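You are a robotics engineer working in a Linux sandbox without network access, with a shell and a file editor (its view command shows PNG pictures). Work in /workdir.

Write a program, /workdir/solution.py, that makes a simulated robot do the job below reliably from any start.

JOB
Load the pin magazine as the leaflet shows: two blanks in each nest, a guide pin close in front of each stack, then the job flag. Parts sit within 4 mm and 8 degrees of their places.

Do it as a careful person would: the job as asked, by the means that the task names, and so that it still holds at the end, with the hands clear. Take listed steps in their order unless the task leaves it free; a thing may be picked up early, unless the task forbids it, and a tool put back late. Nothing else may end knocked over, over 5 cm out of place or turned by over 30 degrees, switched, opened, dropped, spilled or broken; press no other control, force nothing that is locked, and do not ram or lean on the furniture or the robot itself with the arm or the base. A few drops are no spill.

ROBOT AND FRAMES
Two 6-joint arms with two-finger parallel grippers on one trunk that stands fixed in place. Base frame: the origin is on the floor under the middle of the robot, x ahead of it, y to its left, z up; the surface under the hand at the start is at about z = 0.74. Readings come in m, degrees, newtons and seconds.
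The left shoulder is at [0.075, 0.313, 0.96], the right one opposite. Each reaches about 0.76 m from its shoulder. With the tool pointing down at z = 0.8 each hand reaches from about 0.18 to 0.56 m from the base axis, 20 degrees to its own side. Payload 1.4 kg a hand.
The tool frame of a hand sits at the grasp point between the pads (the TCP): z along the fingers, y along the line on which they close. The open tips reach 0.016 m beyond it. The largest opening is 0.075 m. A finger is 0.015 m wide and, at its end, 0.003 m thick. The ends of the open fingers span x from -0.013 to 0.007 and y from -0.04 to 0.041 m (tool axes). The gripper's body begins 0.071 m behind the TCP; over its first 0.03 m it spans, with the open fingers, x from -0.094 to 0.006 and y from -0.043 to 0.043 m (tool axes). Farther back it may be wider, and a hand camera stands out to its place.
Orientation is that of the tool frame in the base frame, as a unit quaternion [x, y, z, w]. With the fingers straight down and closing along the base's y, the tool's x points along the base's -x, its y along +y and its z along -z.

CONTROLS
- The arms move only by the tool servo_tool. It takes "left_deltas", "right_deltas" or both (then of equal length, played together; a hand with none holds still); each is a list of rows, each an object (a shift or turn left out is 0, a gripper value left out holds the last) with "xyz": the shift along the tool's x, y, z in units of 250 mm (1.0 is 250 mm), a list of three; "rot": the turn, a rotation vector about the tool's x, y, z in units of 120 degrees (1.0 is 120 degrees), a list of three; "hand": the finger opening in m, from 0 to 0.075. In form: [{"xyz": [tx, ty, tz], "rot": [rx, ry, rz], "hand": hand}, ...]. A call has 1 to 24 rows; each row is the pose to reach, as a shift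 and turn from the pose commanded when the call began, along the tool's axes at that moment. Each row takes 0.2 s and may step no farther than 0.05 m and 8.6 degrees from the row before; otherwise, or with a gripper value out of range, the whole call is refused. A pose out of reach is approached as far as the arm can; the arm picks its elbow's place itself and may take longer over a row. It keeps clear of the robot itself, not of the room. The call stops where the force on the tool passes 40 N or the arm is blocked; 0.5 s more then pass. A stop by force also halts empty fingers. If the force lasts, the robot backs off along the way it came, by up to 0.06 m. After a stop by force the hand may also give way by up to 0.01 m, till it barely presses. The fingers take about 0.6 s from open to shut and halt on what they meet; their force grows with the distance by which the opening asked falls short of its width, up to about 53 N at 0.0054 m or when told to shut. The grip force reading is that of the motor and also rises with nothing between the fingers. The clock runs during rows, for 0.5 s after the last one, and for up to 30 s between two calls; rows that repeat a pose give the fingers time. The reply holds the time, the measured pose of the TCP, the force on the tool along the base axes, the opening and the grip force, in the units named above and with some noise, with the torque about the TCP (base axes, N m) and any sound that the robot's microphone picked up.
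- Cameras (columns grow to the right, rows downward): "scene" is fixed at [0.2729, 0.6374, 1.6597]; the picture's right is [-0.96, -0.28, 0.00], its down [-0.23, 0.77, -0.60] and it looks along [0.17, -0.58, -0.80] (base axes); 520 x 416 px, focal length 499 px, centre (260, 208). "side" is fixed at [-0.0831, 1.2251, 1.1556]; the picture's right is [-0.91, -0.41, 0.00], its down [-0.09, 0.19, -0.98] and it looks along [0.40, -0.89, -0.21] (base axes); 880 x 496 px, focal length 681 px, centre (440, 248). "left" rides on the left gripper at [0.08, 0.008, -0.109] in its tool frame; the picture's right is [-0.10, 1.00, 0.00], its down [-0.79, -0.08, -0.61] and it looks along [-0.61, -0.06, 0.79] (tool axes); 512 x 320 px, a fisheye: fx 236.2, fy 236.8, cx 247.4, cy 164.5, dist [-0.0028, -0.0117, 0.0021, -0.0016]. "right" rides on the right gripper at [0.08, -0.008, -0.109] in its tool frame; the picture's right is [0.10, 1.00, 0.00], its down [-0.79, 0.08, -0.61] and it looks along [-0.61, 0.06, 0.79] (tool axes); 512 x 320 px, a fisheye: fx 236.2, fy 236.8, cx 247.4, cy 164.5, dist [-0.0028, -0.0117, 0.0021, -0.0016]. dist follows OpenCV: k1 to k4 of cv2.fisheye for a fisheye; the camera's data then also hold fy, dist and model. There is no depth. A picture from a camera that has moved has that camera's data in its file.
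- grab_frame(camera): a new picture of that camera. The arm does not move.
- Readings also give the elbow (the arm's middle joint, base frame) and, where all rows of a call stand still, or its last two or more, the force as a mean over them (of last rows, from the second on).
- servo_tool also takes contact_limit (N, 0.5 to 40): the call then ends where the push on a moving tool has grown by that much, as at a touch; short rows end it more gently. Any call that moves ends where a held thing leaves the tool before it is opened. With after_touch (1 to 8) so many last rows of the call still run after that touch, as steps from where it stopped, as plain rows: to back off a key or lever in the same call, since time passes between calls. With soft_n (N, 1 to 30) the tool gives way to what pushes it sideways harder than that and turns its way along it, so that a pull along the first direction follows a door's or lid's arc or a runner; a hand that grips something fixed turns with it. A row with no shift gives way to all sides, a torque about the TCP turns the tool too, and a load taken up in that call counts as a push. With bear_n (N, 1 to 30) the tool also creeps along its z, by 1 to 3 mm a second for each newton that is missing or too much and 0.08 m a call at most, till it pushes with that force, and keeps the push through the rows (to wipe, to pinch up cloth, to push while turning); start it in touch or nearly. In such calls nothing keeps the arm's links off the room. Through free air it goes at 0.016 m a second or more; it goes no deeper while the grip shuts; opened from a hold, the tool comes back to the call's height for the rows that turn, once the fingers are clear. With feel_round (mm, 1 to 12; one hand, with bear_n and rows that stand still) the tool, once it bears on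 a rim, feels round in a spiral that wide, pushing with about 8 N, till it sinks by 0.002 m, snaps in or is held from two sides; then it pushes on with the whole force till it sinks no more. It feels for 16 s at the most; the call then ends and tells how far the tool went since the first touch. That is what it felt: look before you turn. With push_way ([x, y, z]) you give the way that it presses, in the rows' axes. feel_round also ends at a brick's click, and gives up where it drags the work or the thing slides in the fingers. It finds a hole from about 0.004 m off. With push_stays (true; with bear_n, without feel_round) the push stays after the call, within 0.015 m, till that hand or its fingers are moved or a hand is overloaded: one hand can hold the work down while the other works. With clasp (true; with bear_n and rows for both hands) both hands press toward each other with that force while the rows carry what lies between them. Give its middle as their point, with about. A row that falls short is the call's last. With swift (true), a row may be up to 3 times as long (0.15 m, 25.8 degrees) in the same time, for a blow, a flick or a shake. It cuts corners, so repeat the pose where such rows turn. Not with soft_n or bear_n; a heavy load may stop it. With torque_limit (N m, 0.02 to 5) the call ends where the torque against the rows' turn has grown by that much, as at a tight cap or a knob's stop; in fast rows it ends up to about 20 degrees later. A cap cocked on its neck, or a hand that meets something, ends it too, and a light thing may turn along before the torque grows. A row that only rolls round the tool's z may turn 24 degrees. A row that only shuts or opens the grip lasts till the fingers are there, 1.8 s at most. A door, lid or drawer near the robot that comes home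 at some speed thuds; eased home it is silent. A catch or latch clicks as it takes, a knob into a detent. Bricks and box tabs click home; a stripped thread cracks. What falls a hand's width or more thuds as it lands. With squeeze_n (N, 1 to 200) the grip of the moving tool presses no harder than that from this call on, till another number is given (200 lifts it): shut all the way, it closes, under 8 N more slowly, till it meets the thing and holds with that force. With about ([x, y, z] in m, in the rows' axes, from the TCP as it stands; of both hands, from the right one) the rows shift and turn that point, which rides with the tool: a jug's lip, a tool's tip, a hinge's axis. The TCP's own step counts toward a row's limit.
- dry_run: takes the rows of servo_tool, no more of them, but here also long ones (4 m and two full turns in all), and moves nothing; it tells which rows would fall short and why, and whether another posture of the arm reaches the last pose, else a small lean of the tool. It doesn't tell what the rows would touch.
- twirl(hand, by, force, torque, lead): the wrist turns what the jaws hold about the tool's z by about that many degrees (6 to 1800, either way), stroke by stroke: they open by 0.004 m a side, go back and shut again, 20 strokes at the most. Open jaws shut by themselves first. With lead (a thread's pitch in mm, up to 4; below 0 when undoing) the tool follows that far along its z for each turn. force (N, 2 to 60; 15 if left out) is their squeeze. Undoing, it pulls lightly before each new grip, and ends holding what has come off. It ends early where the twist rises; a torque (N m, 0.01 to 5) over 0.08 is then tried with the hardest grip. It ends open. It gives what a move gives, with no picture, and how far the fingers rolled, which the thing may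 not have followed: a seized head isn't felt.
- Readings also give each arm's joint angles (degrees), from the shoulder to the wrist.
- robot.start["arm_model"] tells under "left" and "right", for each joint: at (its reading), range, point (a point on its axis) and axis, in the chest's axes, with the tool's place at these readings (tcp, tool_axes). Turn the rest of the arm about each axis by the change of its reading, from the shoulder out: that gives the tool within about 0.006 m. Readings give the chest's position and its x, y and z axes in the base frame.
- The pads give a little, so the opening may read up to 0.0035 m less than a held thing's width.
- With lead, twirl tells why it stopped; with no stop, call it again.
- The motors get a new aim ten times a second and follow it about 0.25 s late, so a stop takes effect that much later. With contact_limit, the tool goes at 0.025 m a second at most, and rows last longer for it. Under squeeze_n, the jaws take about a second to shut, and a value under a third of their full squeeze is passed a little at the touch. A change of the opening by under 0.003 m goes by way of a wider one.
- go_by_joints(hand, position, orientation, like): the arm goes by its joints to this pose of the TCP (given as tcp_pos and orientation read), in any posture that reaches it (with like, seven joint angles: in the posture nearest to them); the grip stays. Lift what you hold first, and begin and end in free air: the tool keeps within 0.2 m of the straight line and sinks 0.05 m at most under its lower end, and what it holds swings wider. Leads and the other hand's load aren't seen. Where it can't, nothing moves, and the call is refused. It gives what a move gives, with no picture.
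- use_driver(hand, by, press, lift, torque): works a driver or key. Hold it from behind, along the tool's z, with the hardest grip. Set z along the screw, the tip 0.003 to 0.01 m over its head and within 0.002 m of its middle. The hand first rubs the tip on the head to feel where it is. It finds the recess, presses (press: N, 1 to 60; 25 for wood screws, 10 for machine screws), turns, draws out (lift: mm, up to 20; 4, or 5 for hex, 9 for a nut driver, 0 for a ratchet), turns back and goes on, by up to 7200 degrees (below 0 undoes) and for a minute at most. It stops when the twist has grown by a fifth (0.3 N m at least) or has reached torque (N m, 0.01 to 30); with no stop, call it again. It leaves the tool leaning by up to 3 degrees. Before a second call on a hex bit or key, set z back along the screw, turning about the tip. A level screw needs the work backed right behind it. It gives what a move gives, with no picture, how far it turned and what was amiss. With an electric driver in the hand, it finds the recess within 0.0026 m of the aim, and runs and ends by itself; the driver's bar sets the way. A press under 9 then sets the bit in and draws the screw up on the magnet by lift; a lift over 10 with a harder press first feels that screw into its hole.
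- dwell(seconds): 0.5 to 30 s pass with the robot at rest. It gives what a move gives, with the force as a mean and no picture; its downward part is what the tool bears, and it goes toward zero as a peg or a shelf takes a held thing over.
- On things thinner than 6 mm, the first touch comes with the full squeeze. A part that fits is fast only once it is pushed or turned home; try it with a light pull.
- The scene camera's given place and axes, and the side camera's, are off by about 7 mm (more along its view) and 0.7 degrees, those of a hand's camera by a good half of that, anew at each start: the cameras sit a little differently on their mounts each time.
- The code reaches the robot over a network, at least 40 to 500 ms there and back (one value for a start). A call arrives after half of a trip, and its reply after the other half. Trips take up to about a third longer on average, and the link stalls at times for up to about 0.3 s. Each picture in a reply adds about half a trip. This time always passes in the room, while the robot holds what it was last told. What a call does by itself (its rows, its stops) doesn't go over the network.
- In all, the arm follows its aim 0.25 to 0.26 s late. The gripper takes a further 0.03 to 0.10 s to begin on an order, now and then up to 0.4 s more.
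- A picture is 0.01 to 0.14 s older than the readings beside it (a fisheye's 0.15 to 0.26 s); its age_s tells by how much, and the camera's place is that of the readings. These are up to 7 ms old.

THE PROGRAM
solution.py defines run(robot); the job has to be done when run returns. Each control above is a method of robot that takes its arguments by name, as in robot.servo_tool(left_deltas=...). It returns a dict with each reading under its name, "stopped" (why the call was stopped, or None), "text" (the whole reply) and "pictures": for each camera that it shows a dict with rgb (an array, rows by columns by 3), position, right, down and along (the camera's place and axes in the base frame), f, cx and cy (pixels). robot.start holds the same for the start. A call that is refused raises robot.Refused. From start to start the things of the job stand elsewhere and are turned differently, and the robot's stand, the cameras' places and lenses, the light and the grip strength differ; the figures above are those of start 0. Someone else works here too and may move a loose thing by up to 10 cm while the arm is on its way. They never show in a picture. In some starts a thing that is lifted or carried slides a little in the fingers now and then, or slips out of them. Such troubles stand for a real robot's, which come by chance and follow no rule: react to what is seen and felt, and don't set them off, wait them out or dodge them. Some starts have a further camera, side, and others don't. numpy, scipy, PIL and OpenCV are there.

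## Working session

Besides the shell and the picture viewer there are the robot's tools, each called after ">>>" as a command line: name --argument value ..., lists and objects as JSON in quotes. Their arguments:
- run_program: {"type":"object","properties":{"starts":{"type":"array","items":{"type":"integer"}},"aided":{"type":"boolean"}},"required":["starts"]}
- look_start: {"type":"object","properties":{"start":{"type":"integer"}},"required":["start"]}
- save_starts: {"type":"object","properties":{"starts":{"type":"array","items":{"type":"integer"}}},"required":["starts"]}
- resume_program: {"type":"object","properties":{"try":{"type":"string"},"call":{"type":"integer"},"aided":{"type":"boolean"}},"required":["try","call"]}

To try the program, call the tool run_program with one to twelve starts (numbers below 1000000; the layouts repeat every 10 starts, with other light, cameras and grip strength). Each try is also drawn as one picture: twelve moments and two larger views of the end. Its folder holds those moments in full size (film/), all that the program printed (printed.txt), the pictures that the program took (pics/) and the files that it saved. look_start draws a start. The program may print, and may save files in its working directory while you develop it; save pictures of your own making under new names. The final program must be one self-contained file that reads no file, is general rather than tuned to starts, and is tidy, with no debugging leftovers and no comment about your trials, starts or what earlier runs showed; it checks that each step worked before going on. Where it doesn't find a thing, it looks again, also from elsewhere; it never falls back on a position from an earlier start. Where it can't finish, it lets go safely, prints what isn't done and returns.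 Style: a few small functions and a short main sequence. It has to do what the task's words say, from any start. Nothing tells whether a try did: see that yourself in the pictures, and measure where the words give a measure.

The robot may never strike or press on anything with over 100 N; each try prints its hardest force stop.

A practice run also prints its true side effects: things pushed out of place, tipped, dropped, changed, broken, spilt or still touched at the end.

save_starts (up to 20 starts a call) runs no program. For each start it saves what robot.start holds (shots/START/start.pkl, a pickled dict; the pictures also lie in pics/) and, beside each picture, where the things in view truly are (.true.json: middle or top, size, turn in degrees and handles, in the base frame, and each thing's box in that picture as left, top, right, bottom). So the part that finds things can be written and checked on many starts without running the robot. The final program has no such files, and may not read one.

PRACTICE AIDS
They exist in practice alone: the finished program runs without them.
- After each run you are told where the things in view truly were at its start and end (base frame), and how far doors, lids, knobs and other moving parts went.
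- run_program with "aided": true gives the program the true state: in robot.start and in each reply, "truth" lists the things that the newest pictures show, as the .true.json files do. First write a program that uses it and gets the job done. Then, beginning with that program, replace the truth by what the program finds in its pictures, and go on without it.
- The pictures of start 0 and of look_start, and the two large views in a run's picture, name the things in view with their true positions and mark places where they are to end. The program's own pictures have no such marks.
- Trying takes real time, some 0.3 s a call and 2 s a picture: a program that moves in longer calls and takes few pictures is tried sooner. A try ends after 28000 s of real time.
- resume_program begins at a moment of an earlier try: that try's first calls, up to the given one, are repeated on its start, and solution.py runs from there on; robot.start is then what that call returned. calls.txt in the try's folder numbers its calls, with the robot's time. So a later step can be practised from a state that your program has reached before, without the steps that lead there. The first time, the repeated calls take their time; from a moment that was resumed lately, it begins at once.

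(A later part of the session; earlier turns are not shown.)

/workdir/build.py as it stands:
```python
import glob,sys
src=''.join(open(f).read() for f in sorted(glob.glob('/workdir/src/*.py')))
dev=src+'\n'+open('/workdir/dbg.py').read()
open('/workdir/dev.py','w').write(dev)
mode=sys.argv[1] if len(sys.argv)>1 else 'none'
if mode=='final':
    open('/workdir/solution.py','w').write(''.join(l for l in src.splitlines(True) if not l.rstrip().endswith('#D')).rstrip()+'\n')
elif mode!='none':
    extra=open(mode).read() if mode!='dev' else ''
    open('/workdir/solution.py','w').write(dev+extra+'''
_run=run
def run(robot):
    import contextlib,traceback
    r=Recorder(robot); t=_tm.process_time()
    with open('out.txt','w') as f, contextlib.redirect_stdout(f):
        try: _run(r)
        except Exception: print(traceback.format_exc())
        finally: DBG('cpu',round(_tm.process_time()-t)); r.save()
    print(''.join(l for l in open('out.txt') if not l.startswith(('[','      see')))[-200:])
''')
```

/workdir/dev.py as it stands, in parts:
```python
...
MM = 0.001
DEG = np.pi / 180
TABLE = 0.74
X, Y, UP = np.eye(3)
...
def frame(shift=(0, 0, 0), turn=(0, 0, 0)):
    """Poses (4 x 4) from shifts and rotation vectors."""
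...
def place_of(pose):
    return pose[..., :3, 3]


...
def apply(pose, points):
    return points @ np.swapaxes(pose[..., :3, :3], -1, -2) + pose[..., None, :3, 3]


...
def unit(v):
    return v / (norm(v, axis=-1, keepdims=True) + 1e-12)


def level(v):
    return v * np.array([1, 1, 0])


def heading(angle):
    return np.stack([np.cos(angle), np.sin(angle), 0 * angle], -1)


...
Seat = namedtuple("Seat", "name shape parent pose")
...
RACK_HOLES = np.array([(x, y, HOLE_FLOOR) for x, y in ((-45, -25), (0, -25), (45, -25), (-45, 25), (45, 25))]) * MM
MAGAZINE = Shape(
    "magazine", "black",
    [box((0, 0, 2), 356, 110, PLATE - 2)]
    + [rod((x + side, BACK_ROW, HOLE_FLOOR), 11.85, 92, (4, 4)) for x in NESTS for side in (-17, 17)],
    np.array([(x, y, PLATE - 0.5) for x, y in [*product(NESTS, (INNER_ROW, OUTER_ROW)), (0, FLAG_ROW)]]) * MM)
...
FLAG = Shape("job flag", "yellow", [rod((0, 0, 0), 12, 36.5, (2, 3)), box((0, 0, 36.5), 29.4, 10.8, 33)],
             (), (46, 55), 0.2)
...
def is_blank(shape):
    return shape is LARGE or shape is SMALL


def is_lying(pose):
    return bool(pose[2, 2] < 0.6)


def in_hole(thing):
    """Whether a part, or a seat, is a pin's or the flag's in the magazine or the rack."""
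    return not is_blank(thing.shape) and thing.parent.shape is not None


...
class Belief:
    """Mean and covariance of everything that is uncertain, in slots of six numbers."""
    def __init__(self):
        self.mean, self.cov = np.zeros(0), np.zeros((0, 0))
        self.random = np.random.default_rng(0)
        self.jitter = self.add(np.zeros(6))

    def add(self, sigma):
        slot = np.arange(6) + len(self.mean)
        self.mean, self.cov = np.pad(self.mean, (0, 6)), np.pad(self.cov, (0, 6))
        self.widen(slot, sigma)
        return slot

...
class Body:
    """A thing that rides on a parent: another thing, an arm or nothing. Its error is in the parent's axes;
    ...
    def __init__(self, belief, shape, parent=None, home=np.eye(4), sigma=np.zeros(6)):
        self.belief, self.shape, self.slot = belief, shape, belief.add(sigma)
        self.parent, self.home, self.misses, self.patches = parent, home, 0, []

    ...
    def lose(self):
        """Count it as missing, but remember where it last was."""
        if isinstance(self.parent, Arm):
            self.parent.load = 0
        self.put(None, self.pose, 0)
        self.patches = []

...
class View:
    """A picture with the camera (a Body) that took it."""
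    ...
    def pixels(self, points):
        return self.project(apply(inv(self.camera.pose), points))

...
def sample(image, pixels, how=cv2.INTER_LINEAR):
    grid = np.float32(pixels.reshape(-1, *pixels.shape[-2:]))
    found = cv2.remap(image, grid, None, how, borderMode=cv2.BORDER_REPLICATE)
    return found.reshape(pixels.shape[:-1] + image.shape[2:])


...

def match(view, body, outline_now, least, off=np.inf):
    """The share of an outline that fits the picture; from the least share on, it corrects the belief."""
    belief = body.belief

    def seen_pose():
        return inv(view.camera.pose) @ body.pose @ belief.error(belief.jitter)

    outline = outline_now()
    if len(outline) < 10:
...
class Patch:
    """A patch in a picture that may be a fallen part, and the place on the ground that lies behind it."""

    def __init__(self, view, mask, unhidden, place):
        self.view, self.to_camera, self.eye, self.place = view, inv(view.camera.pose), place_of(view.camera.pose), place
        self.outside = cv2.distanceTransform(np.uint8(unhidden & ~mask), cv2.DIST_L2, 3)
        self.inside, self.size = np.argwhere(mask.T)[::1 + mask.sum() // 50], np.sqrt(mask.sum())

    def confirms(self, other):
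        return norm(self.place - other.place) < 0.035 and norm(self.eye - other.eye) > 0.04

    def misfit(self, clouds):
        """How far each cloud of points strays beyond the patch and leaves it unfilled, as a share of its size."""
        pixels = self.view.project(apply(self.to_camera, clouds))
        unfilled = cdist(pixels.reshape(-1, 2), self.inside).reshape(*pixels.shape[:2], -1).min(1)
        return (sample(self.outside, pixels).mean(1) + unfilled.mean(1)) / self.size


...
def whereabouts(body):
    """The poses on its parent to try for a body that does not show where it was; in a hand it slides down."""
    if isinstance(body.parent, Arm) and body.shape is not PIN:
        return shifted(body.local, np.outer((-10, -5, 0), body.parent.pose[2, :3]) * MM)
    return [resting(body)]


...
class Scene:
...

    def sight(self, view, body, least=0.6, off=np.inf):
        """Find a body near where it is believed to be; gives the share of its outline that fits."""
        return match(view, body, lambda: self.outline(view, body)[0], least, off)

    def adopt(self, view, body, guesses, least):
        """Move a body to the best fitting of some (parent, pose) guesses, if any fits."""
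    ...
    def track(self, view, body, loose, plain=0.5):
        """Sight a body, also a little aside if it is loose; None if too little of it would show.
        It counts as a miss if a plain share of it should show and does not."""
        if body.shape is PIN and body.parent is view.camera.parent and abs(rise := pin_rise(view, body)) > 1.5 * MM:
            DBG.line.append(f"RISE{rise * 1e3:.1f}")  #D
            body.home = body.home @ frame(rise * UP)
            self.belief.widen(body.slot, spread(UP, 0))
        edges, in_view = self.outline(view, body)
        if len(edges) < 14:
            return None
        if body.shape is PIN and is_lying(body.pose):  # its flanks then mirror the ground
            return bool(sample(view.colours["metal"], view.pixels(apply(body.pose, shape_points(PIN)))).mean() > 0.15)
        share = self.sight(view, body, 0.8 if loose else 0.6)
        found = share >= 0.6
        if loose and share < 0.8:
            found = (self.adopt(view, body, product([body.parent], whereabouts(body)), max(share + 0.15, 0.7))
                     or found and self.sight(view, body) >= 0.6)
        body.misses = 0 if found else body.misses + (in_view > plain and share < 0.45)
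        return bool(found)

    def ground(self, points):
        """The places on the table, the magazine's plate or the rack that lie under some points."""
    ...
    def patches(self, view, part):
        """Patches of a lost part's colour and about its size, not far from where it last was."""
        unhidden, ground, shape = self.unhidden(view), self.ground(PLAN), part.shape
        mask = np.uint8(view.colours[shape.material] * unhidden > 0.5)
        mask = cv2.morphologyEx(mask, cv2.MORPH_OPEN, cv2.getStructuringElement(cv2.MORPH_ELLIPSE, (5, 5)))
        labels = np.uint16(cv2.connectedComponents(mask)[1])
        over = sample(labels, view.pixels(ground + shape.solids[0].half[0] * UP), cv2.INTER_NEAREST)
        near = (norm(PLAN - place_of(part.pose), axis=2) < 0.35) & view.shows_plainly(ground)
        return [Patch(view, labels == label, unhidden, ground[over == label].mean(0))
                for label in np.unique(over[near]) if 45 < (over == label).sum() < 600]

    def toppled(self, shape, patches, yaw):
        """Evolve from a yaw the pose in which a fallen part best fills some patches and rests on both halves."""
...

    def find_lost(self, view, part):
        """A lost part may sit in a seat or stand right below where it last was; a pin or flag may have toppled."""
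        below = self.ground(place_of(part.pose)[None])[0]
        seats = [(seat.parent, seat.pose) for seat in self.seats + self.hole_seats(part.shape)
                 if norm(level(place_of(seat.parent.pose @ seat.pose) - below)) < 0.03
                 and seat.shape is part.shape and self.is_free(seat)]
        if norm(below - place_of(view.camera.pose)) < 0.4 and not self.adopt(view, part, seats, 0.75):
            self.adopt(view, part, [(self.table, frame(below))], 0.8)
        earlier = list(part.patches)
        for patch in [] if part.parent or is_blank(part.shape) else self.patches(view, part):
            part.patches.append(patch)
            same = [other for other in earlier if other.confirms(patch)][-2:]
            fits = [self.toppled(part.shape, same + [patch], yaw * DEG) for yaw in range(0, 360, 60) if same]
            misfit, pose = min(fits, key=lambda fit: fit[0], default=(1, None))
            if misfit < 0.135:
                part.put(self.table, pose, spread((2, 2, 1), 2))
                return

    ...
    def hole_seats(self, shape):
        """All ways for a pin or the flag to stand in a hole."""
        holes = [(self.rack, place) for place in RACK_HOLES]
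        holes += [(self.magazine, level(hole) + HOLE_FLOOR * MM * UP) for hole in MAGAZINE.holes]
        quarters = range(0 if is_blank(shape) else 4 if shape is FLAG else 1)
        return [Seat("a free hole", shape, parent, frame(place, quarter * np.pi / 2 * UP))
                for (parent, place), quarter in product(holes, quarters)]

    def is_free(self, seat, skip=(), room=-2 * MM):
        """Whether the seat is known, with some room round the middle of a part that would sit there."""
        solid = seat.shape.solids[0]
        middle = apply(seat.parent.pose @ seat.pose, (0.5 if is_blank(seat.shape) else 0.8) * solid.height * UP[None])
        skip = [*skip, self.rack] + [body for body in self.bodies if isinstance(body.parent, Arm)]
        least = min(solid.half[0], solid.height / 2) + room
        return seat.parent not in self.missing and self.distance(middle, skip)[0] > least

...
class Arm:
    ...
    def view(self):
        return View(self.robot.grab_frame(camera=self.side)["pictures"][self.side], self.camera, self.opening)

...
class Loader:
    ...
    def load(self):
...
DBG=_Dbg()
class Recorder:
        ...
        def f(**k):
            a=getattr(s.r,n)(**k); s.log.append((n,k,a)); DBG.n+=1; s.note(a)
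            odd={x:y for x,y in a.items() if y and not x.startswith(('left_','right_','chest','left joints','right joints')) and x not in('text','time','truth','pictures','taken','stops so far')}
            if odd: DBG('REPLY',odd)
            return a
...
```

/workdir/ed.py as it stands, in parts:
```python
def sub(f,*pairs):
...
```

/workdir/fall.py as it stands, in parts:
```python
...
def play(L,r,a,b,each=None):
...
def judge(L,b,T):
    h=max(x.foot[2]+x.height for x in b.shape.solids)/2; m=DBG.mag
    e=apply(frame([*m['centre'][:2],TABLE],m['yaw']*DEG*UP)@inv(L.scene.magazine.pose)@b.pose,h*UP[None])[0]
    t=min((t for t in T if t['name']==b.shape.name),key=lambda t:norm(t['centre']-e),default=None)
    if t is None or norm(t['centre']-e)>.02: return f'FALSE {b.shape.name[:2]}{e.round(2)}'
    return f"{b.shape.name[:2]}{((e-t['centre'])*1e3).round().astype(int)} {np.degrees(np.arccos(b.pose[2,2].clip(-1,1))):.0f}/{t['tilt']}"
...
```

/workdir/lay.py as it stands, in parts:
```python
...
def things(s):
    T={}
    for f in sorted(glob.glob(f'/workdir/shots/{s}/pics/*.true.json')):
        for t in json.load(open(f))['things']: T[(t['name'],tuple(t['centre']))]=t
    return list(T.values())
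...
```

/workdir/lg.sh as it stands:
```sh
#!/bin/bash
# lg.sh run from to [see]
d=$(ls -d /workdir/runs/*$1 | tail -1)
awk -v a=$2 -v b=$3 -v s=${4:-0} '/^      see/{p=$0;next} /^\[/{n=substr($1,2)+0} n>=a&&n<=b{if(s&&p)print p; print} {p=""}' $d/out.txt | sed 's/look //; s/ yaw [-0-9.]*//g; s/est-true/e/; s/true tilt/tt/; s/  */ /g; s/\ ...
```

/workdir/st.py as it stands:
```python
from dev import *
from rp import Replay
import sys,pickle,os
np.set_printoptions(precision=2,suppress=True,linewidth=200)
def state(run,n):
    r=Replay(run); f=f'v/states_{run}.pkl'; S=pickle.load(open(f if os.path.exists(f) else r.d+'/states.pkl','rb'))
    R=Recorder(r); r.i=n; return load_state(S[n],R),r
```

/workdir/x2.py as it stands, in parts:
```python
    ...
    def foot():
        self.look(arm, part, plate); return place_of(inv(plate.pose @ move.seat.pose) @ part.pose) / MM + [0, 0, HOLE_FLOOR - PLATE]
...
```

View /workdir/v/a.png

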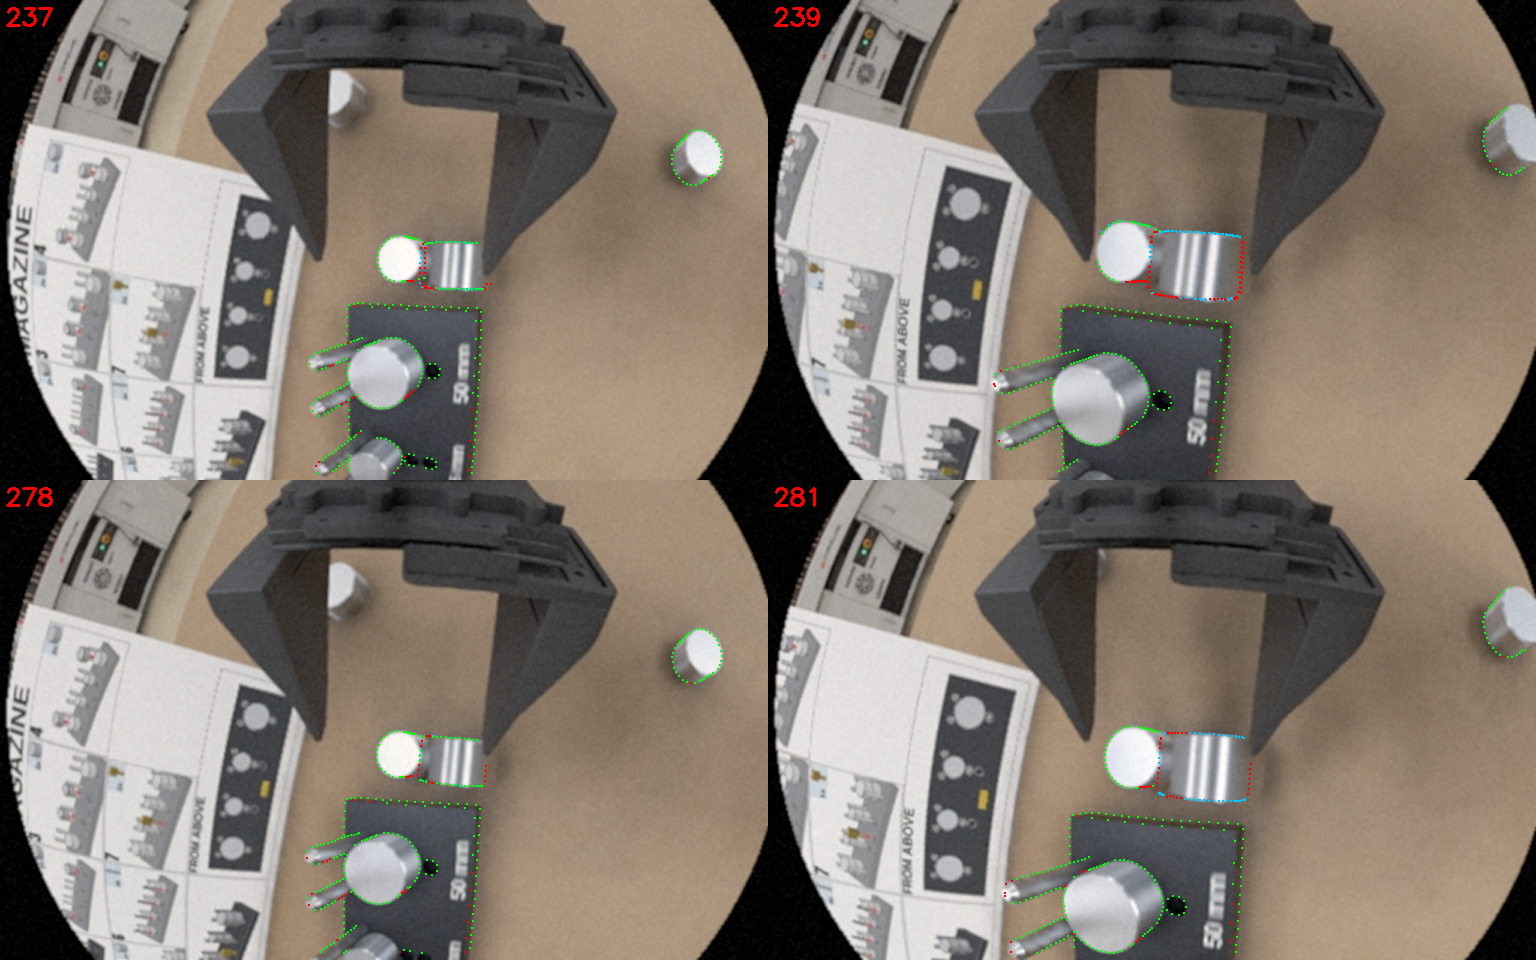

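```bash
cd /workdir && export OMP_NUM_THREADS=1 OPENBLAS_NUM_THREADS=1; ./lg.sh 035_start58 386 394 1 250; ./lg.sh 035_start58 562 607 1 200;  python ov.py 035_start58 389,392,394,562,567,569,580,590,607,
```

```text
[386] SETBACK grip the large blank is no longer between the fingers
Setback: the large blank is no longer between the fingers.
 see ma0.92/1.2/196 ra1.00/0.3/64 sm0.93/0.3/28 la0.92/0.4/39 la!0.28/1.2/50 la!0.41/1.8/51 la!0.56/2.5/55 la!0.56/2.6/55 la!0.40/1.7/53 la!0.75/2.1/51 la!0.75/1.9/51 la!0.18/0.7/50 la!0.10/1.1/48 la!0.53/0.7/47 la!0.16/1.2/37 la!0.29/0.2/38 la!0.13/
[392] FOUND large blank est [-129.2 10.7 40.] tilt 0.0 | e [-1. -1.9 -0.] tt 180
[392] right F [-4.6 -2.1 -1.3]
 see ma0.90/1.4/221 ra1.00/0.7/64 sm0.86/0.7/35
[394] right est [-129.1 10.7 40.] tilt 0.0 | e [-0.8 -1.9 -0.] tt 180 F [5.3 3.6 1.5]
[394] SETBACK work_on no grip brings a large blank to its place
Setback: no grip brings a large blank to its place.
 see ma0.89/1.3/127 ra0.98/0.5/48 jo0.97/0.5/39 gu0.98/0.8/42 gu1.00/0.7/48 gu0.91/0.3/47 gu!0.40/0.7/35 gu!0.43/0.7/35 gu!0.56/0.9/50 <3:0.121> <3:0.121> <3:0.121> <3:0.121> <3:0.121> <3:0.120>
[562] FOUND guide pin est [-129. -83.8 5.9] tilt 89.9 | e [-0.4 7.8 -0.1] tt 90
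[562] left F [-4.1 0.2 -0.1]
[562] MOVE a free spot right 7.0 pitch 135 spin 0 tip [3.5 0. 70.] off [0. 0. 0.]
 see ma0.86/1.0/28 ra1.00/0.5/64
[567] right est [-129. -83.8 5.9] tilt 90.1 | e [-0.4 7.8 -0.1] tt 90 F [-2.6 -2.3 0.2]
 see ma0.83/0.5/123 ra!0.63/0.3/43 ra!0.63/0.3/43 ra0.63/0.3/43 la1.00/0.4/41 la1.00/0.3/40
[569] right est [-129. -83.8 5.9] tilt 90.1 | e [-0.4 7.8 -0.1] tt 90 F [-0.4 0. 0.7]
 see (3.1) (1.3) (17.3) (20.4) (19.6) (19.0) (18.4) (18.5) (18.9) (18.7) ma0.83/1.1/96 ra!0.07/0.2/56 ra!0.12/1.7/48 la0.96/4.2/23 la0.96/1.9/23
[580] right est [-128.9 -83.8 5.9] tilt 90.1 | e [-0.3 7.8 -0.1] tt 90 F [5.1 3. 4.8]
 see (20.8) (20.5) (20.2) (20.1) (19.9) (19.9) (20.0) (20.0) ma!0.72/0.5/97 ma0.73/0.5/97 ra!0.11/0.1/44 ra!0.15/1.1/48 la1.00/2.8/23 la1.00/1.4/23
[589] right est [-128.9 -83.8 5.9] tilt 90.1 | e [-0.3 7.8 -0.1] tt 90 F [-0.1 0.1 5.5]
 see (19.9) (19.4) (19.9) (19.8) (20.1) (19.2) (19.4) (19.3) ma!0.76/0.5/98 ma0.74/0.5/98 ra!0.16/0.3/45 ra!0.21/1.0/48 la0.96/2.3/24 la0.96/1.2/24
[598] right est [-128.9 -83.8 5.9] tilt 90.1 | e [-0.3 7.8 -0.1] tt 90 F [0.5 -0.1 7.9]
 see (19.4) (19.6) (19.1) (19.1) (19.0) (19.0) (19.1) (19.0) ma!0.73/0.5/98 ma0.74/0.5/98 ra!0.16/0.2/45 ra!0.21/1.1/47 la0.96/1.7/24 la0.96/1.0/24
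[607] right est [-128.9 -83.8 5.9] tilt 90.1 | e [-0.3 7.8 -0.1] tt 90 F [-1. -0.5 6.7]
[607] SETBACK work_on the right hand stays 15 mm off its goal
Setback: the right hand stays 15 mm off its goal.
[607] MOVE a free spot right 7.1 pitch 135 spin 0 tip [3.5 0. 70.] off [0. 0. 0.]
```

View /workdir/v/a.png

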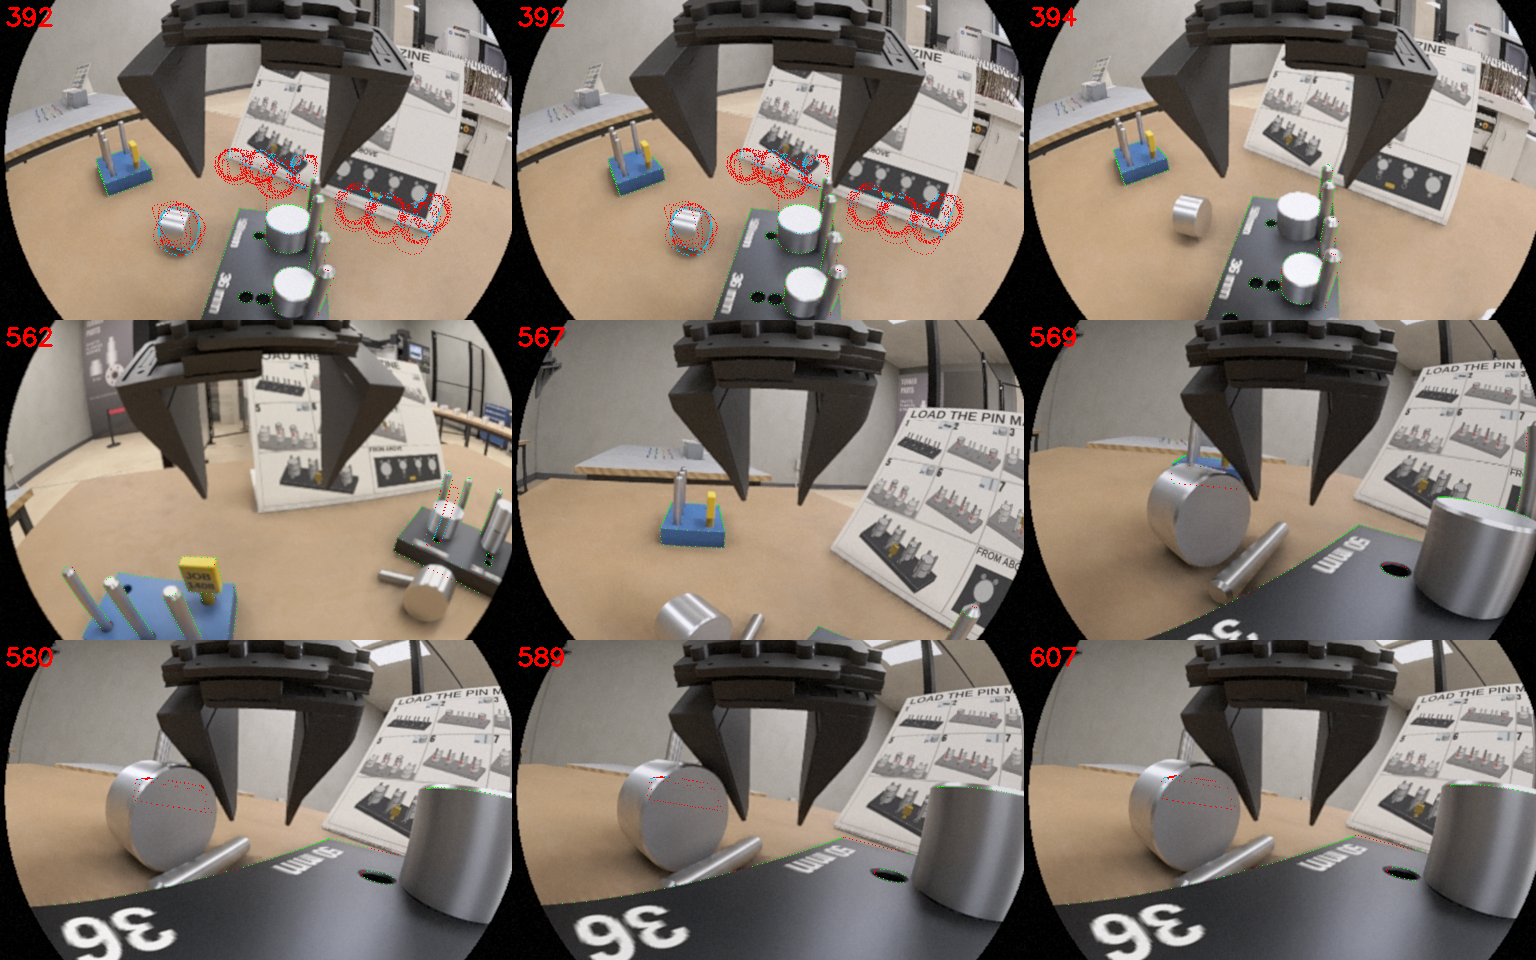

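```bash
cd /workdir && export OMP_NUM_THREADS=1 OPENBLAS_NUM_THREADS=1; cp -r src src_v7; python build.py; cat > t41.py <<'E'
from dev import *
import pickle,sys
out={0:[],1:[]}
for run in sys.argv[1:]:
    d='runs/'+run; start,log=pickle.load(open(d+'/rec.pkl','rb')); seen=pickle.load(open(d+'/seen.pkl','rb'))
    B=Belief(); done=set()
    for n,name,pose,share,ok,cnt in seen:
        if name not in('magazine','rack') or not ok or (n,name) in done: continue
        done.add((n,name)); a=log[n-1][2]
        if not a.get('pictures') or not a.get('truth'): continue
        cam,p=list(a['pictures'].items())[0]
        if cam not in('left','right'): continue
        m=[t for t in a['truth'] if name[:4] in t['name']]
        if not m: continue
        m=m[0]; Bm=inv(frame([*m['centre'][:2],TABLE],m['yaw']*DEG*UP))
        P=[apply(Bm,np.array([t['centre']]))[0] for t in a['truth'] if t['name'] in('guide pin','job flag')]
        v=View(p,Body(B,None,None,inv(pose)))
        holes=MAGAZINE.holes if name=='magazine' else level(RACK_HOLES)+.026*UP
        for h in holes:
            full=any(norm((q-h)[:2])<.004 and q[2]<.056 for q in P)
            px=v.pixels(np.vstack([h,h+.011*heading(np.arange(0,360,30)*DEG)]))
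            if sample(v.in_frame,px).min()<.5: continue
            s=sample(v.image,px).mean(-1)
            eye=place_of(inv(pose))-h
            if norm(eye)<.4: out[int(full)].append(((s[0]+5)/(np.sort(s[1:])[2]+5),run,n,name,norm(eye),unit(eye)[2]))
for name in('magazine','rack'):
  for k in(0,1):
    r=np.array([x[0] for x in out[k] if x[3]==name and x[5]>.5]); print(name,k,len(r),np.percentile(r,[0,.3,1,5,25,50,60,75,90]).round(2))
print(sorted(out[1])[:8])
E
python t41.py 033_start80 033_start81 033_start82 033_start83 033_start85 033_start88
```

```text
magazine 0 1977 [0.06 0.07 0.07 0.09 0.14 0.21 0.29 1.1  1.9 ]
magazine 1 305 [0.41 0.42 0.48 0.81 1.07 1.32 1.42 1.63 1.84]
rack 0 128 [0.09 0.09 0.1  0.11 0.17 0.21 0.22 0.25 0.31]
rack 1 232 [0.43 0.46 0.54 0.62 0.71 0.79 0.81 0.86 0.96]
[(np.float32(0.41054076), '033_start83', 546, 'magazine', np.float64(0.3074275321202739), np.float64(0.7327038707937802)), (np.float32(0.42564943), '033_start82', 579, 'magazine', np.float64(0.3051298341310587), np.float64(0.7251574687652489)), (np.float32(0.43230882), '033_start82', 381, 'rack', np.float64(0.20570678566794098), np.float64(0.5988407543202051)), (np.float32(0.45176104), '033_start88', 470, 'magazine', np.float64(0.3005720631589183), np.float64(0.7389240038402968)), (np.float32(0.46526825), '033_start82', 379, 'rack', np.float64(0.21284161763239), np.float64(0.637126739427523)), (np.float32(0.47260422), '033_start81', 346, 'rack', np.float64(0.15559545184925894), np.float64(0.39243396352277693)), (np.float32(0.47606477), '033_start82', 383, 'rack', np.float64(0.1907222711410833), np.float64(0.49793340764244676)), (np.float32(0.47707218), '033_start88', 470, 'magazine', np.float64(0.39677208999224334), np.float64(0.559766974427177))]
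```

```bash
cd /workdir && export OMP_NUM_THREADS=1 OPENBLAS_NUM_THREADS=1; python ov.py 035_start51 486,; python - <<'E'
import cv2
im=cv2.imread('/workdir/v/a.png'); cv2.imwrite('/workdir/v/a.png',cv2.resize(im,None,fx=.7,fy=.7,interpolation=cv2.INTER_AREA))
E
```

```text
(no output)
```

View /workdir/v/a.png

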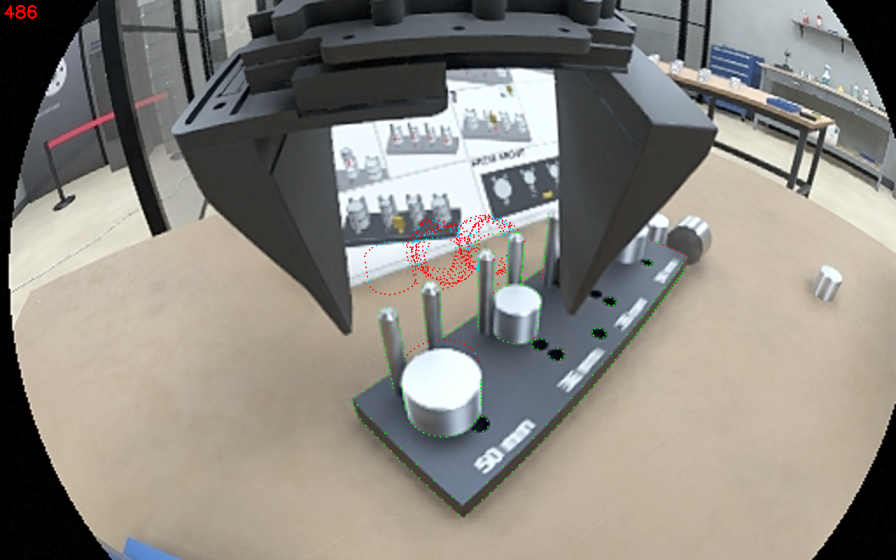

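```bash
cd /workdir && export OMP_NUM_THREADS=1 OPENBLAS_NUM_THREADS=1; cat ed.py; cat fall.py; python - <<'E'
from ed import sub
sub(2,'''    def sight(self, view, body, least=0.6, off=np.inf):
        """Find a body near where it is believed to be; gives the share of its outline that fits."""
''','''    def sight(self, view, body, least=0.6, off=np.inf):
        """Find a body near where it is believed to be; gives the share of its outline that fits."""
        if in_hole(body) and hole_gapes(view, body):
            return 0.0
''',
'''def match(view, body, outline_now''','''def hole_gapes(view, part):
    """Whether the hole in which a part should stand shows dark and empty."""
    plate = part.parent.shape.solids[0]
    mouth = level(place_of(part.home)) + (plate.foot[2] + plate.height) * UP
    points = np.vstack([mouth, mouth + 11 * MM * heading(np.arange(0, 360, 30) * DEG)])
    pixels = view.pixels(apply(part.parent.pose, points))
    shades = sample(view.image, pixels).mean(-1) + 5
    return sample(view.beside_hand, pixels)[0] > 0.5 and shades[0] < 0.3 * np.percentile(shades[1:], 18)


def match(view, body, outline_now''',
'''        share = self.sight(view, body, 0.8 if loose else 0.6)
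        found = share >= 0.6
        if loose and share < 0.8:
            found = (self.adopt(view, body, product([body.parent], whereabouts(body)), max(share + 0.15, 0.7))
                     or found and self.sight(view, body) >= 0.6)
        body.misses = 0 if found else body.misses + (in_view > plain and share < 0.45)
''','''        least = 0.45 if is_blank(body.shape) and is_lying(body.pose) else 0.6
        share = self.sight(view, body, 0.8 if loose else least)
        found = share >= least
        if loose and share < 0.8:
            found = (self.adopt(view, body, product([body.parent], whereabouts(body)), max(share + 0.15, 0.7))
                     or found and self.sight(view, body, least) >= least)
        body.misses = 0 if found else body.misses + (in_view > plain and share < least - 0.15)
''',
'''    def __init__(self, view, mask, unhidden, place):
        self.view, self.to_camera, self.eye, self.place = view, inv(view.camera.pose), place_of(view.camera.pose), place
''','''    def __init__(self, view, mask, unhidden, places):
        self.view, self.to_camera, self.eye = view, inv(view.camera.pose), place_of(view.camera.pose)
        self.place, self.foot = places.mean(0), places[np.argsort(norm(places - self.eye, axis=1))[:12]].mean(0)
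''',
'''A patch in a picture that may be a fallen part, and the place on the ground that lies behind it.''',
'''A patch in a picture that may be a fallen part, and the places on the ground that lie behind it.''',
'''ground[over == label].mean(0))''','''ground[over == label])''',
'''        """A lost part may sit in a seat or stand right below where it last was; a pin or flag may have toppled."""
        below = self.ground(place_of(part.pose)[None])[0]
        seats = [(seat.parent, seat.pose) for seat in self.seats + self.hole_seats(part.shape)
                 if norm(level(place_of(seat.parent.pose @ seat.pose) - below)) < 0.03
                 and seat.shape is part.shape and self.is_free(seat)]
        if norm(below - place_of(view.camera.pose)) < 0.4 and not self.adopt(view, part, seats, 0.75):
            self.adopt(view, part, [(self.table, frame(below))], 0.8)
        earlier = list(part.patches)
        for patch in [] if part.parent or is_blank(part.shape) else self.patches(view, part):
            part.patches.append(patch)
''','''        """A lost part may sit in a seat or stand right below where it last was; a pin or flag may have toppled."""
        below = self.ground(place_of(part.pose)[None])[0]
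        seats = [(seat.parent, seat.pose) for seat in self.seats + self.hole_seats(part.shape)
                 if norm(level(place_of(seat.parent.pose @ seat.pose) - below)) < 0.03
                 and seat.shape is part.shape and self.is_free(seat)]
        if norm(below - place_of(view.camera.pose)) < 0.4 and not self.adopt(view, part, seats, 0.75):
            self.find_standing(view, part, below)
        earlier = list(part.patches)
        for patch in [] if part.parent or is_blank(part.shape) else self.patches(view, part):
            if self.find_standing(view, part, patch.foot):
                return
            part.patches.append(patch)
''',
'''    def find_lost(self, view, part):''','''    def find_standing(self, view, part, place):
        poses = [frame(place, yaw * DEG * UP) for yaw in range(0, 180, 15 if part.shape is FLAG else 180)]
        return (view.opening is not None and self.is_free(Seat("", part.shape, self.table, poses[0]))
                and self.adopt(view, part, product([self.table], poses), 0.8))

    def find_lost(self, view, part):''')
E
python build.py
```

```text
def sub(f,*pairs):
    import glob
    p=glob.glob(f'/workdir/src/{f}_*.py')[0] if isinstance(f,int) else f
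    s=open(p).read()
    for a,b in zip(pairs[::2],pairs[1::2]):
        if isinstance(a,tuple):
            assert s.count(a[0])==1,(a[0],s.count(a[0])); i=s.index(a[0]); j=s.index(a[1],i+1) if a[1] else len(s); s=s[:i]+b+s[j:]
        else:
            assert s.count(a)==1,(a,s.count(a)); s=s.replace(a,b)
    open(p,'w').write(s)
"passive replay of searches after drops"
from st import *
from dr import drops
import io,contextlib,re,glob,time
def play(L,r,a,b,each=None):
    for i in range(a,b):
        name,k,rep=r.log[i]
        if name=='grab_frame':
            r.i=DBG.n=i
            if k['camera'] in('left','right'):
                L.look(L.arms[k['camera']=='right'])
                if each: each(i+1)
        else:
            for x in L.arms:
                if f'{x.side}_deltas' in k or k.get('hand')==x.side: x.read(rep)
def judge(L,b,T):
    h=max(x.foot[2]+x.height for x in b.shape.solids)/2; m=DBG.mag
    e=apply(frame([*m['centre'][:2],TABLE],m['yaw']*DEG*UP)@inv(L.scene.magazine.pose)@b.pose,h*UP[None])[0]
    t=min((t for t in T if t['name']==b.shape.name),key=lambda t:norm(t['centre']-e),default=None)
    if t is None or norm(t['centre']-e)>.02: return f'FALSE {b.shape.name[:2]}{e.round(2)}'
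    return f"{b.shape.name[:2]}{((e-t['centre'])*1e3).round().astype(int)} {np.degrees(np.arccos(b.pose[2,2].clip(-1,1))):.0f}/{t['tilt']}"
if __name__=='__main__':
    DBG.quiet=len(sys.argv)<3; DBG.keep=not DBG.quiet
    for x in drops():
        if not re.search(sys.argv[1],f"{x['run'][-2:]}:{x['n']}"): continue
        L,r=state(x['run'],x['n']); sc=L.scene; [setattr(b,"patches",[]) for b in sc.things]; miss=sc.missing; when={}; T=[]; t0=time.time()
        def each(n):
            T.extend(DBG.truth)
            for b in miss:
                if b.parent and b not in when: when[b]=len(seen)
            seen.append(n)
        seen=[]; play(L,r,x['n'],x['end'],each)
        print(f"{x['run'][-2:]}:{x['n']}",x['name'][:2],f'{time.time()-t0:.0f}s',' | '.join(f'v{when[b]} '+judge(L,b,T) if b.parent else 'MISS '+b.shape.name[:2] for b in miss),flush=True)
    if DBG.views: cv2.imwrite('v/a.png',np.vstack([DBG.draw(v,2)[160:] for v in DBG.views[-3:]])[:,:,::-1])
```

```bash
cd /workdir && export OMP_NUM_THREADS=1 OPENBLAS_NUM_THREADS=1; cat > t42.py <<'E'
from fall import *
L,r=state('035_start53',644); sc=L.scene; f=sc.things[-1]; f.lose(); f.home=frame((.533,.353,.9))
def each(n):
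    if f.parent: print('  ->',n,judge(L,f,DBG.truth)); f.lose(); f.home=frame((.533,.353,.9))
    else: print('  ->',n,'none')
DBG.quiet=True
play(L,r,643,687,each)
E
python t42.py; timeout 500 python fall.py . 2>&1 | cut -c1-90 | paste - - | column -t -s$'\t'
```

```text
  -> 644 none
  -> 648 jo[0 0 0] 0/0
  -> 649 jo[0 0 0] 0/0
  -> 652 jo[1 1 0] 0/0
  -> 655 none
  -> 656 none
  -> 659 jo[-2 -1  2] 0/0
  -> 662 jo[-1  0  0] 0/0
  -> 663 jo[-1  0  0] 0/0
  -> 666 jo[1 1 0] 0/0
  -> 669 none
  -> 670 none
  -> 673 jo[-2 -1  2] 0/0
  -> 676 jo[0 0 0] 0/0
  -> 677 jo[0 0 0] 0/0
  -> 680 jo[0 0 0] 0/0
  -> 683 jo[0 0 0] 0/0
  -> 684 none
  -> 687 jo[-2 -1  2] 0/0bash: column: command not found
```

```bash
cd /workdir && export OMP_NUM_THREADS=1 OPENBLAS_NUM_THREADS=1; cat dr.py; timeout 550 python fall.py . 2>&1 | cut -c1-70 | paste - - 
```

```text
import glob,re,pickle,numpy as np
def drops(pat='runs/027_*'):
    out=[]
    for d in sorted(glob.glob(pat)):
        t=open(d+'/out.txt').read()
        for m in re.finditer(r'DROP (.*?) (\d+) \[(.*?)\].*?\[(\d+)\] PART (\d+).*?\[(\d+)\] RESULT (.*?)\n',t,re.S):
            out.append(dict(run=d[5:],name=m[1],h=int(m[2]),off=np.array(m[3].split(),float),n=int(m[4]),part=int(m[5]),end=int(m[6]),res=eval(m[7])))
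    return out
if __name__=='__main__':
    import cv2
    seen=set(); ims=[]; cache={}
    for x in drops():
        odd=[r for r in x['res'] if 6<r[2]<174 and (x['run'],tuple(np.round(r[1],2))) not in seen]
        for r in odd: seen.add((x['run'],tuple(np.round(r[1],2))))
        if odd:
            print(x['run'][-2:],x['n'],x['name'],x['h'],x['off'],odd)
            if x['run'] not in cache: cache={x['run']:pickle.load(open(f"runs/{x['run']}/rec.pkl",'rb'))[1]}
            log=cache[x['run']]; i=[i for i in range(x['n'],x['end']) if log[i][0]=='grab_frame'][0]
            im=list(log[i][2]['pictures'].values())[0]['rgb'][::-1,::-1][64:,64:448].copy(); cv2.putText(im,f"{x['run'][-2:]}:{i+1}",(5,25),0,.8,(255,0,0),2); ims.append(im)
    ims+=[ims[0]*0]*(-len(ims)%4)
    cv2.imwrite('v/a.png',np.vstack([np.hstack(ims[i:i+4]) for i in range(0,len(ims),4)])[:,:,::-1])
33:45 jo 2s v0 jo[-2 -1  0] 1/0	33:65 gu 2s v0 gu[-1  0  0] 0/0 | v0 jo[-2 -1  0] 0/0
33:83 gu 2s v0 FALSE gu[0.48 0.45 0.79] | v0 gu[-1  0  0] 0/0 | v1 jo[	33:101 gu 5s v0 gu[-2 -1  0] 0/0 | v1 gu[ 2 -2  0] 90/90 | v2 gu[-1  0
33:120 gu 5s v0 gu[-2 -1  0] 0/0 | v0 gu[-2 -1  0] 0/0 | v1 gu[ 4 -2  	33:143 sm 3s v0 sm[1 0 0] 0/0 | MISS gu | MISS gu | MISS gu | MISS gu 
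33:164 sm 4s v1 sm[1 0 0] 0/0 | v0 sm[1 0 0] 0/0 | MISS gu | MISS gu |	35:42 jo 7s v1 jo[ 3 -2 -1] 113/113
35:61 gu 7s v0 gu[1 1 0] 0/0 | v1 jo[ 2  0 -1] 112/113	35:86 gu 7s v0 gu[0 1 0] 0/0 | v0 gu[1 0 0] 0/0 | v1 jo[ 3 -1 -1] 112/
35:106 gu 7s v0 gu[0 1 0] 0/0 | v0 gu[1 0 0] 0/0 | v0 gu[1 0 0] 0/0 | 	35:125 gu 14s v0 gu[1 1 0] 0/0 | MISS gu | v0 gu[1 0 0] 0/0 | v0 gu[1 
35:146 sm 3s v0 sm[-2  0  0] 0/0 | MISS gu | MISS gu | MISS gu | MISS 	35:166 sm 3s v0 sm[-2  1  0] 0/0 | v0 sm[-2  0  0] 0/0 | MISS gu | MIS
35:187 sm 4s v1 sm[-2  0  0] 0/0 | v0 sm[-2  0  0] 0/0 | v1 sm[-2  0  	37:40 jo 7s MISS sm | v1 jo[ 0  0 -1] 114/114
37:60 gu 9s MISS sm | v2 gu[0 0 0] 90/90 | v1 jo[ 4 -4  3] 59/114	37:79 gu 10s MISS sm | v0 gu[-1  0  0] 0/0 | v1 gu[3 0 0] 90/90 | v1 j
37:97 gu 13s MISS sm | v1 gu[ 1 -1  0] 90/90 | v0 gu[-1  0  0] 0/0 | v	37:116 gu 17s MISS sm | v1 gu[3 0 0] 90/90 | v0 gu[-1  0  0] 0/0 | v1 
37:135 sm 3s v0 sm[2 2 0] 0/0 | MISS sm | MISS gu | MISS gu | MISS gu 	37:155 sm 12s v0 sm[1 1 0] 0/0 | v0 sm[ 4  3 -2] 0/90 | v0 sm[1 2 0] 0
37:180 sm 4s v0 sm[2 2 0] 0/0 | v0 sm[2 0 0] 0/0 | v1 sm[1 1 0] 0/0 | 	38:42 jo 6s v1 jo[ 0  0 -2] 111/109
38:61 gu 7s v0 gu[-2  1  0] 0/0 | v1 jo[ 0  0 -2] 110/109	38:81 gu 5s v0 gu[-2  1  0] 0/0 | v1 gu[-2  1  0] 1/0 | v1 jo[ 1 -1 -3
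38:99 gu 5s v0 gu[-2  1  0] 1/0 | v0 gu[-2  0  0] 0/0 | v0 gu[-2  1  0	38:119 gu 8s v0 gu[-2  1  0] 1/0 | v1 gu[0 0 0] 90/90 | v0 gu[-2  1  0
38:141 sm 3s v0 sm[ 1 -1  0] 0/0 | MISS gu | MISS gu | MISS gu | MISS 	38:162 sm 3s v0 sm[2 0 0] 0/0 | v0 sm[2 0 0] 0/0 | MISS gu | MISS gu |
38:182 sm 6s v0 sm[1 1 0] 0/0 | MISS sm | MISS sm | MISS gu | MISS gu 	40:42 jo 6s v1 jo[ 3 -3 -2] 124/124
40:61 gu 7s MISS gu | v1 jo[ 1 -3  0] 124/124	40:80 gu 7s v0 gu[ 2 -1  0] 1/0 | MISS gu | v1 jo[ 2 -1 -1] 125/124
40:99 gu 7s v0 gu[ 2 -1  0] 0/0 | v0 gu[ 2 -1  0] 0/0 | MISS gu | v1 j	40:118 gu 10s v1 gu[5 1 0] 90/90 | v0 gu[ 2 -1  0] 0/0 | v0 gu[ 2 -1  
40:139 sm 2s v0 sm[-1  0  0] 0/0 | MISS gu | MISS gu | MISS gu | MISS 	40:159 sm 7s v0 sm[-1 -2  0] 0/0 | v1 sm[-2  0  0] 0/0 | MISS gu | MIS
40:183 sm 5s MISS sm | v1 sm[-2 -1  0] 0/0 | v0 sm[-1 -1  0] 0/0 | MIS	42:45 jo 8s v1 jo[ 3 -2 -3] 117/118
42:64 gu 8s v0 gu[3 1 0] 0/0 | v1 jo[ 4 -4 -2] 116/118	42:83 gu 8s v2 gu[ 2 -3  0] 90/90 | v0 gu[3 1 0] 0/0 | v1 jo[-1  1  5]
42:102 gu 8s v2 gu[-1 -1  0] 90/90 | v0 gu[2 0 0] 0/0 | v0 gu[3 1 0] 0	42:122 gu 5s MISS gu | v0 gu[2 0 0] 0/0 | v0 gu[ 2 -1  0] 0/0 | v0 gu[
42:143 sm 2s v0 sm[-1  0  0] 0/0 | MISS gu | MISS gu | MISS gu | MISS 	42:169 sm 2s v0 sm[-3  0  0] 0/0 | v0 sm[-1  0  0] 0/0 | MISS gu | MIS
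42:190 sm 3s v0 sm[-4  0  0] 0/0 | v0 sm[-1  0  0] 0/0 | v0 sm[-1  0  	
```

```bash
cd /workdir && export OMP_NUM_THREADS=1 OPENBLAS_NUM_THREADS=1; python fall.py 33:83 v 2>&1 | cut -c1-250 | head; python - <<'E'
import cv2
im=cv2.imread('/workdir/v/a.png'); cv2.imwrite('/workdir/v/a.png',cv2.resize(im,None,fx=.7,fy=.7,interpolation=cv2.INTER_AREA))
E
grep -A0 "RESULT" runs/027_start33/out.txt | sed -n 3p | cut -c1-400
```

```text
      see ma0.93/1.1/326 ra0.96/1.0/83 gu0.97/0.4/38 gu0.91/0.6/35 gu0.75/1.1/32 gu1.00/0.9/28
[85] FOUND guide pin est [-93.1 303.   52. ] tilt 1.2 yaw -94 | est-true [ -3.6 -47.   -0. ] true tilt 0 yaw -94.0
[85] FOUND guide pin est [-38.  390.6  52. ] tilt 0.3 yaw -94 | est-true [-1.3 -0.1 -0. ] true tilt 0 yaw -101.0
[85] look left  F [-2.4 -1.4 -1.2]
      see ma0.97/0.5/36 ra!0.68/0.5/73 ra!0.68/0.4/73 ra0.68/0.5/73 gu!0.38/0.2/32 gu0.97/0.9/34 gu0.95/0.6/21 jo0.93/0.7/28 jo!0.46/0.4/28 jo0.86/0.7/28 jo!0.43/0.3/28
[87] FOUND job flag est [-43.7 300.3  40.7] tilt 0.4 yaw -96 | est-true [-1.4 -0.8 -0.3] true tilt 0 yaw -95.0
[87] look left  F [-2.7 -0.4 -0.6]
      see ma0.95/1.1/356 ra0.97/0.5/70 gu!0.50/0.5/36 gu0.82/0.7/40 gu0.89/0.6/38 gu0.94/0.6/35
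[89] look left  F [ 3.9  1.8 -0.2]
33:83 gu 1s v0 FALSE gu[0.48 0.45 0.79] | v0 gu[-1  0  0] 0/0 | v1 jo[-1 -1  0] 0/0
[71] RESULT [('gu', [0.5, 0.541, 0.792], 0), ('gu', [0.49, 0.497, 0.792], 0), ('gu', [0.481, 0.453, 0.792], 0), ('gu', [0.548, 0.53, 0.792], 0)]
```

View /workdir/v/a.png

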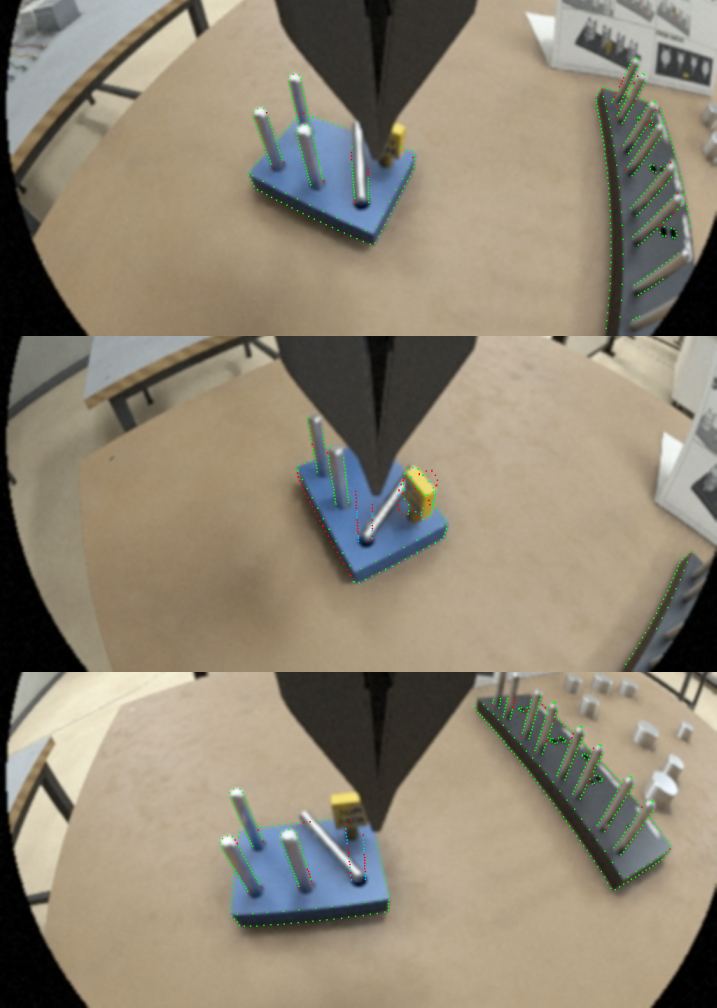

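```bash
cd /workdir && python build.py dev
```

```text
(no output)
```

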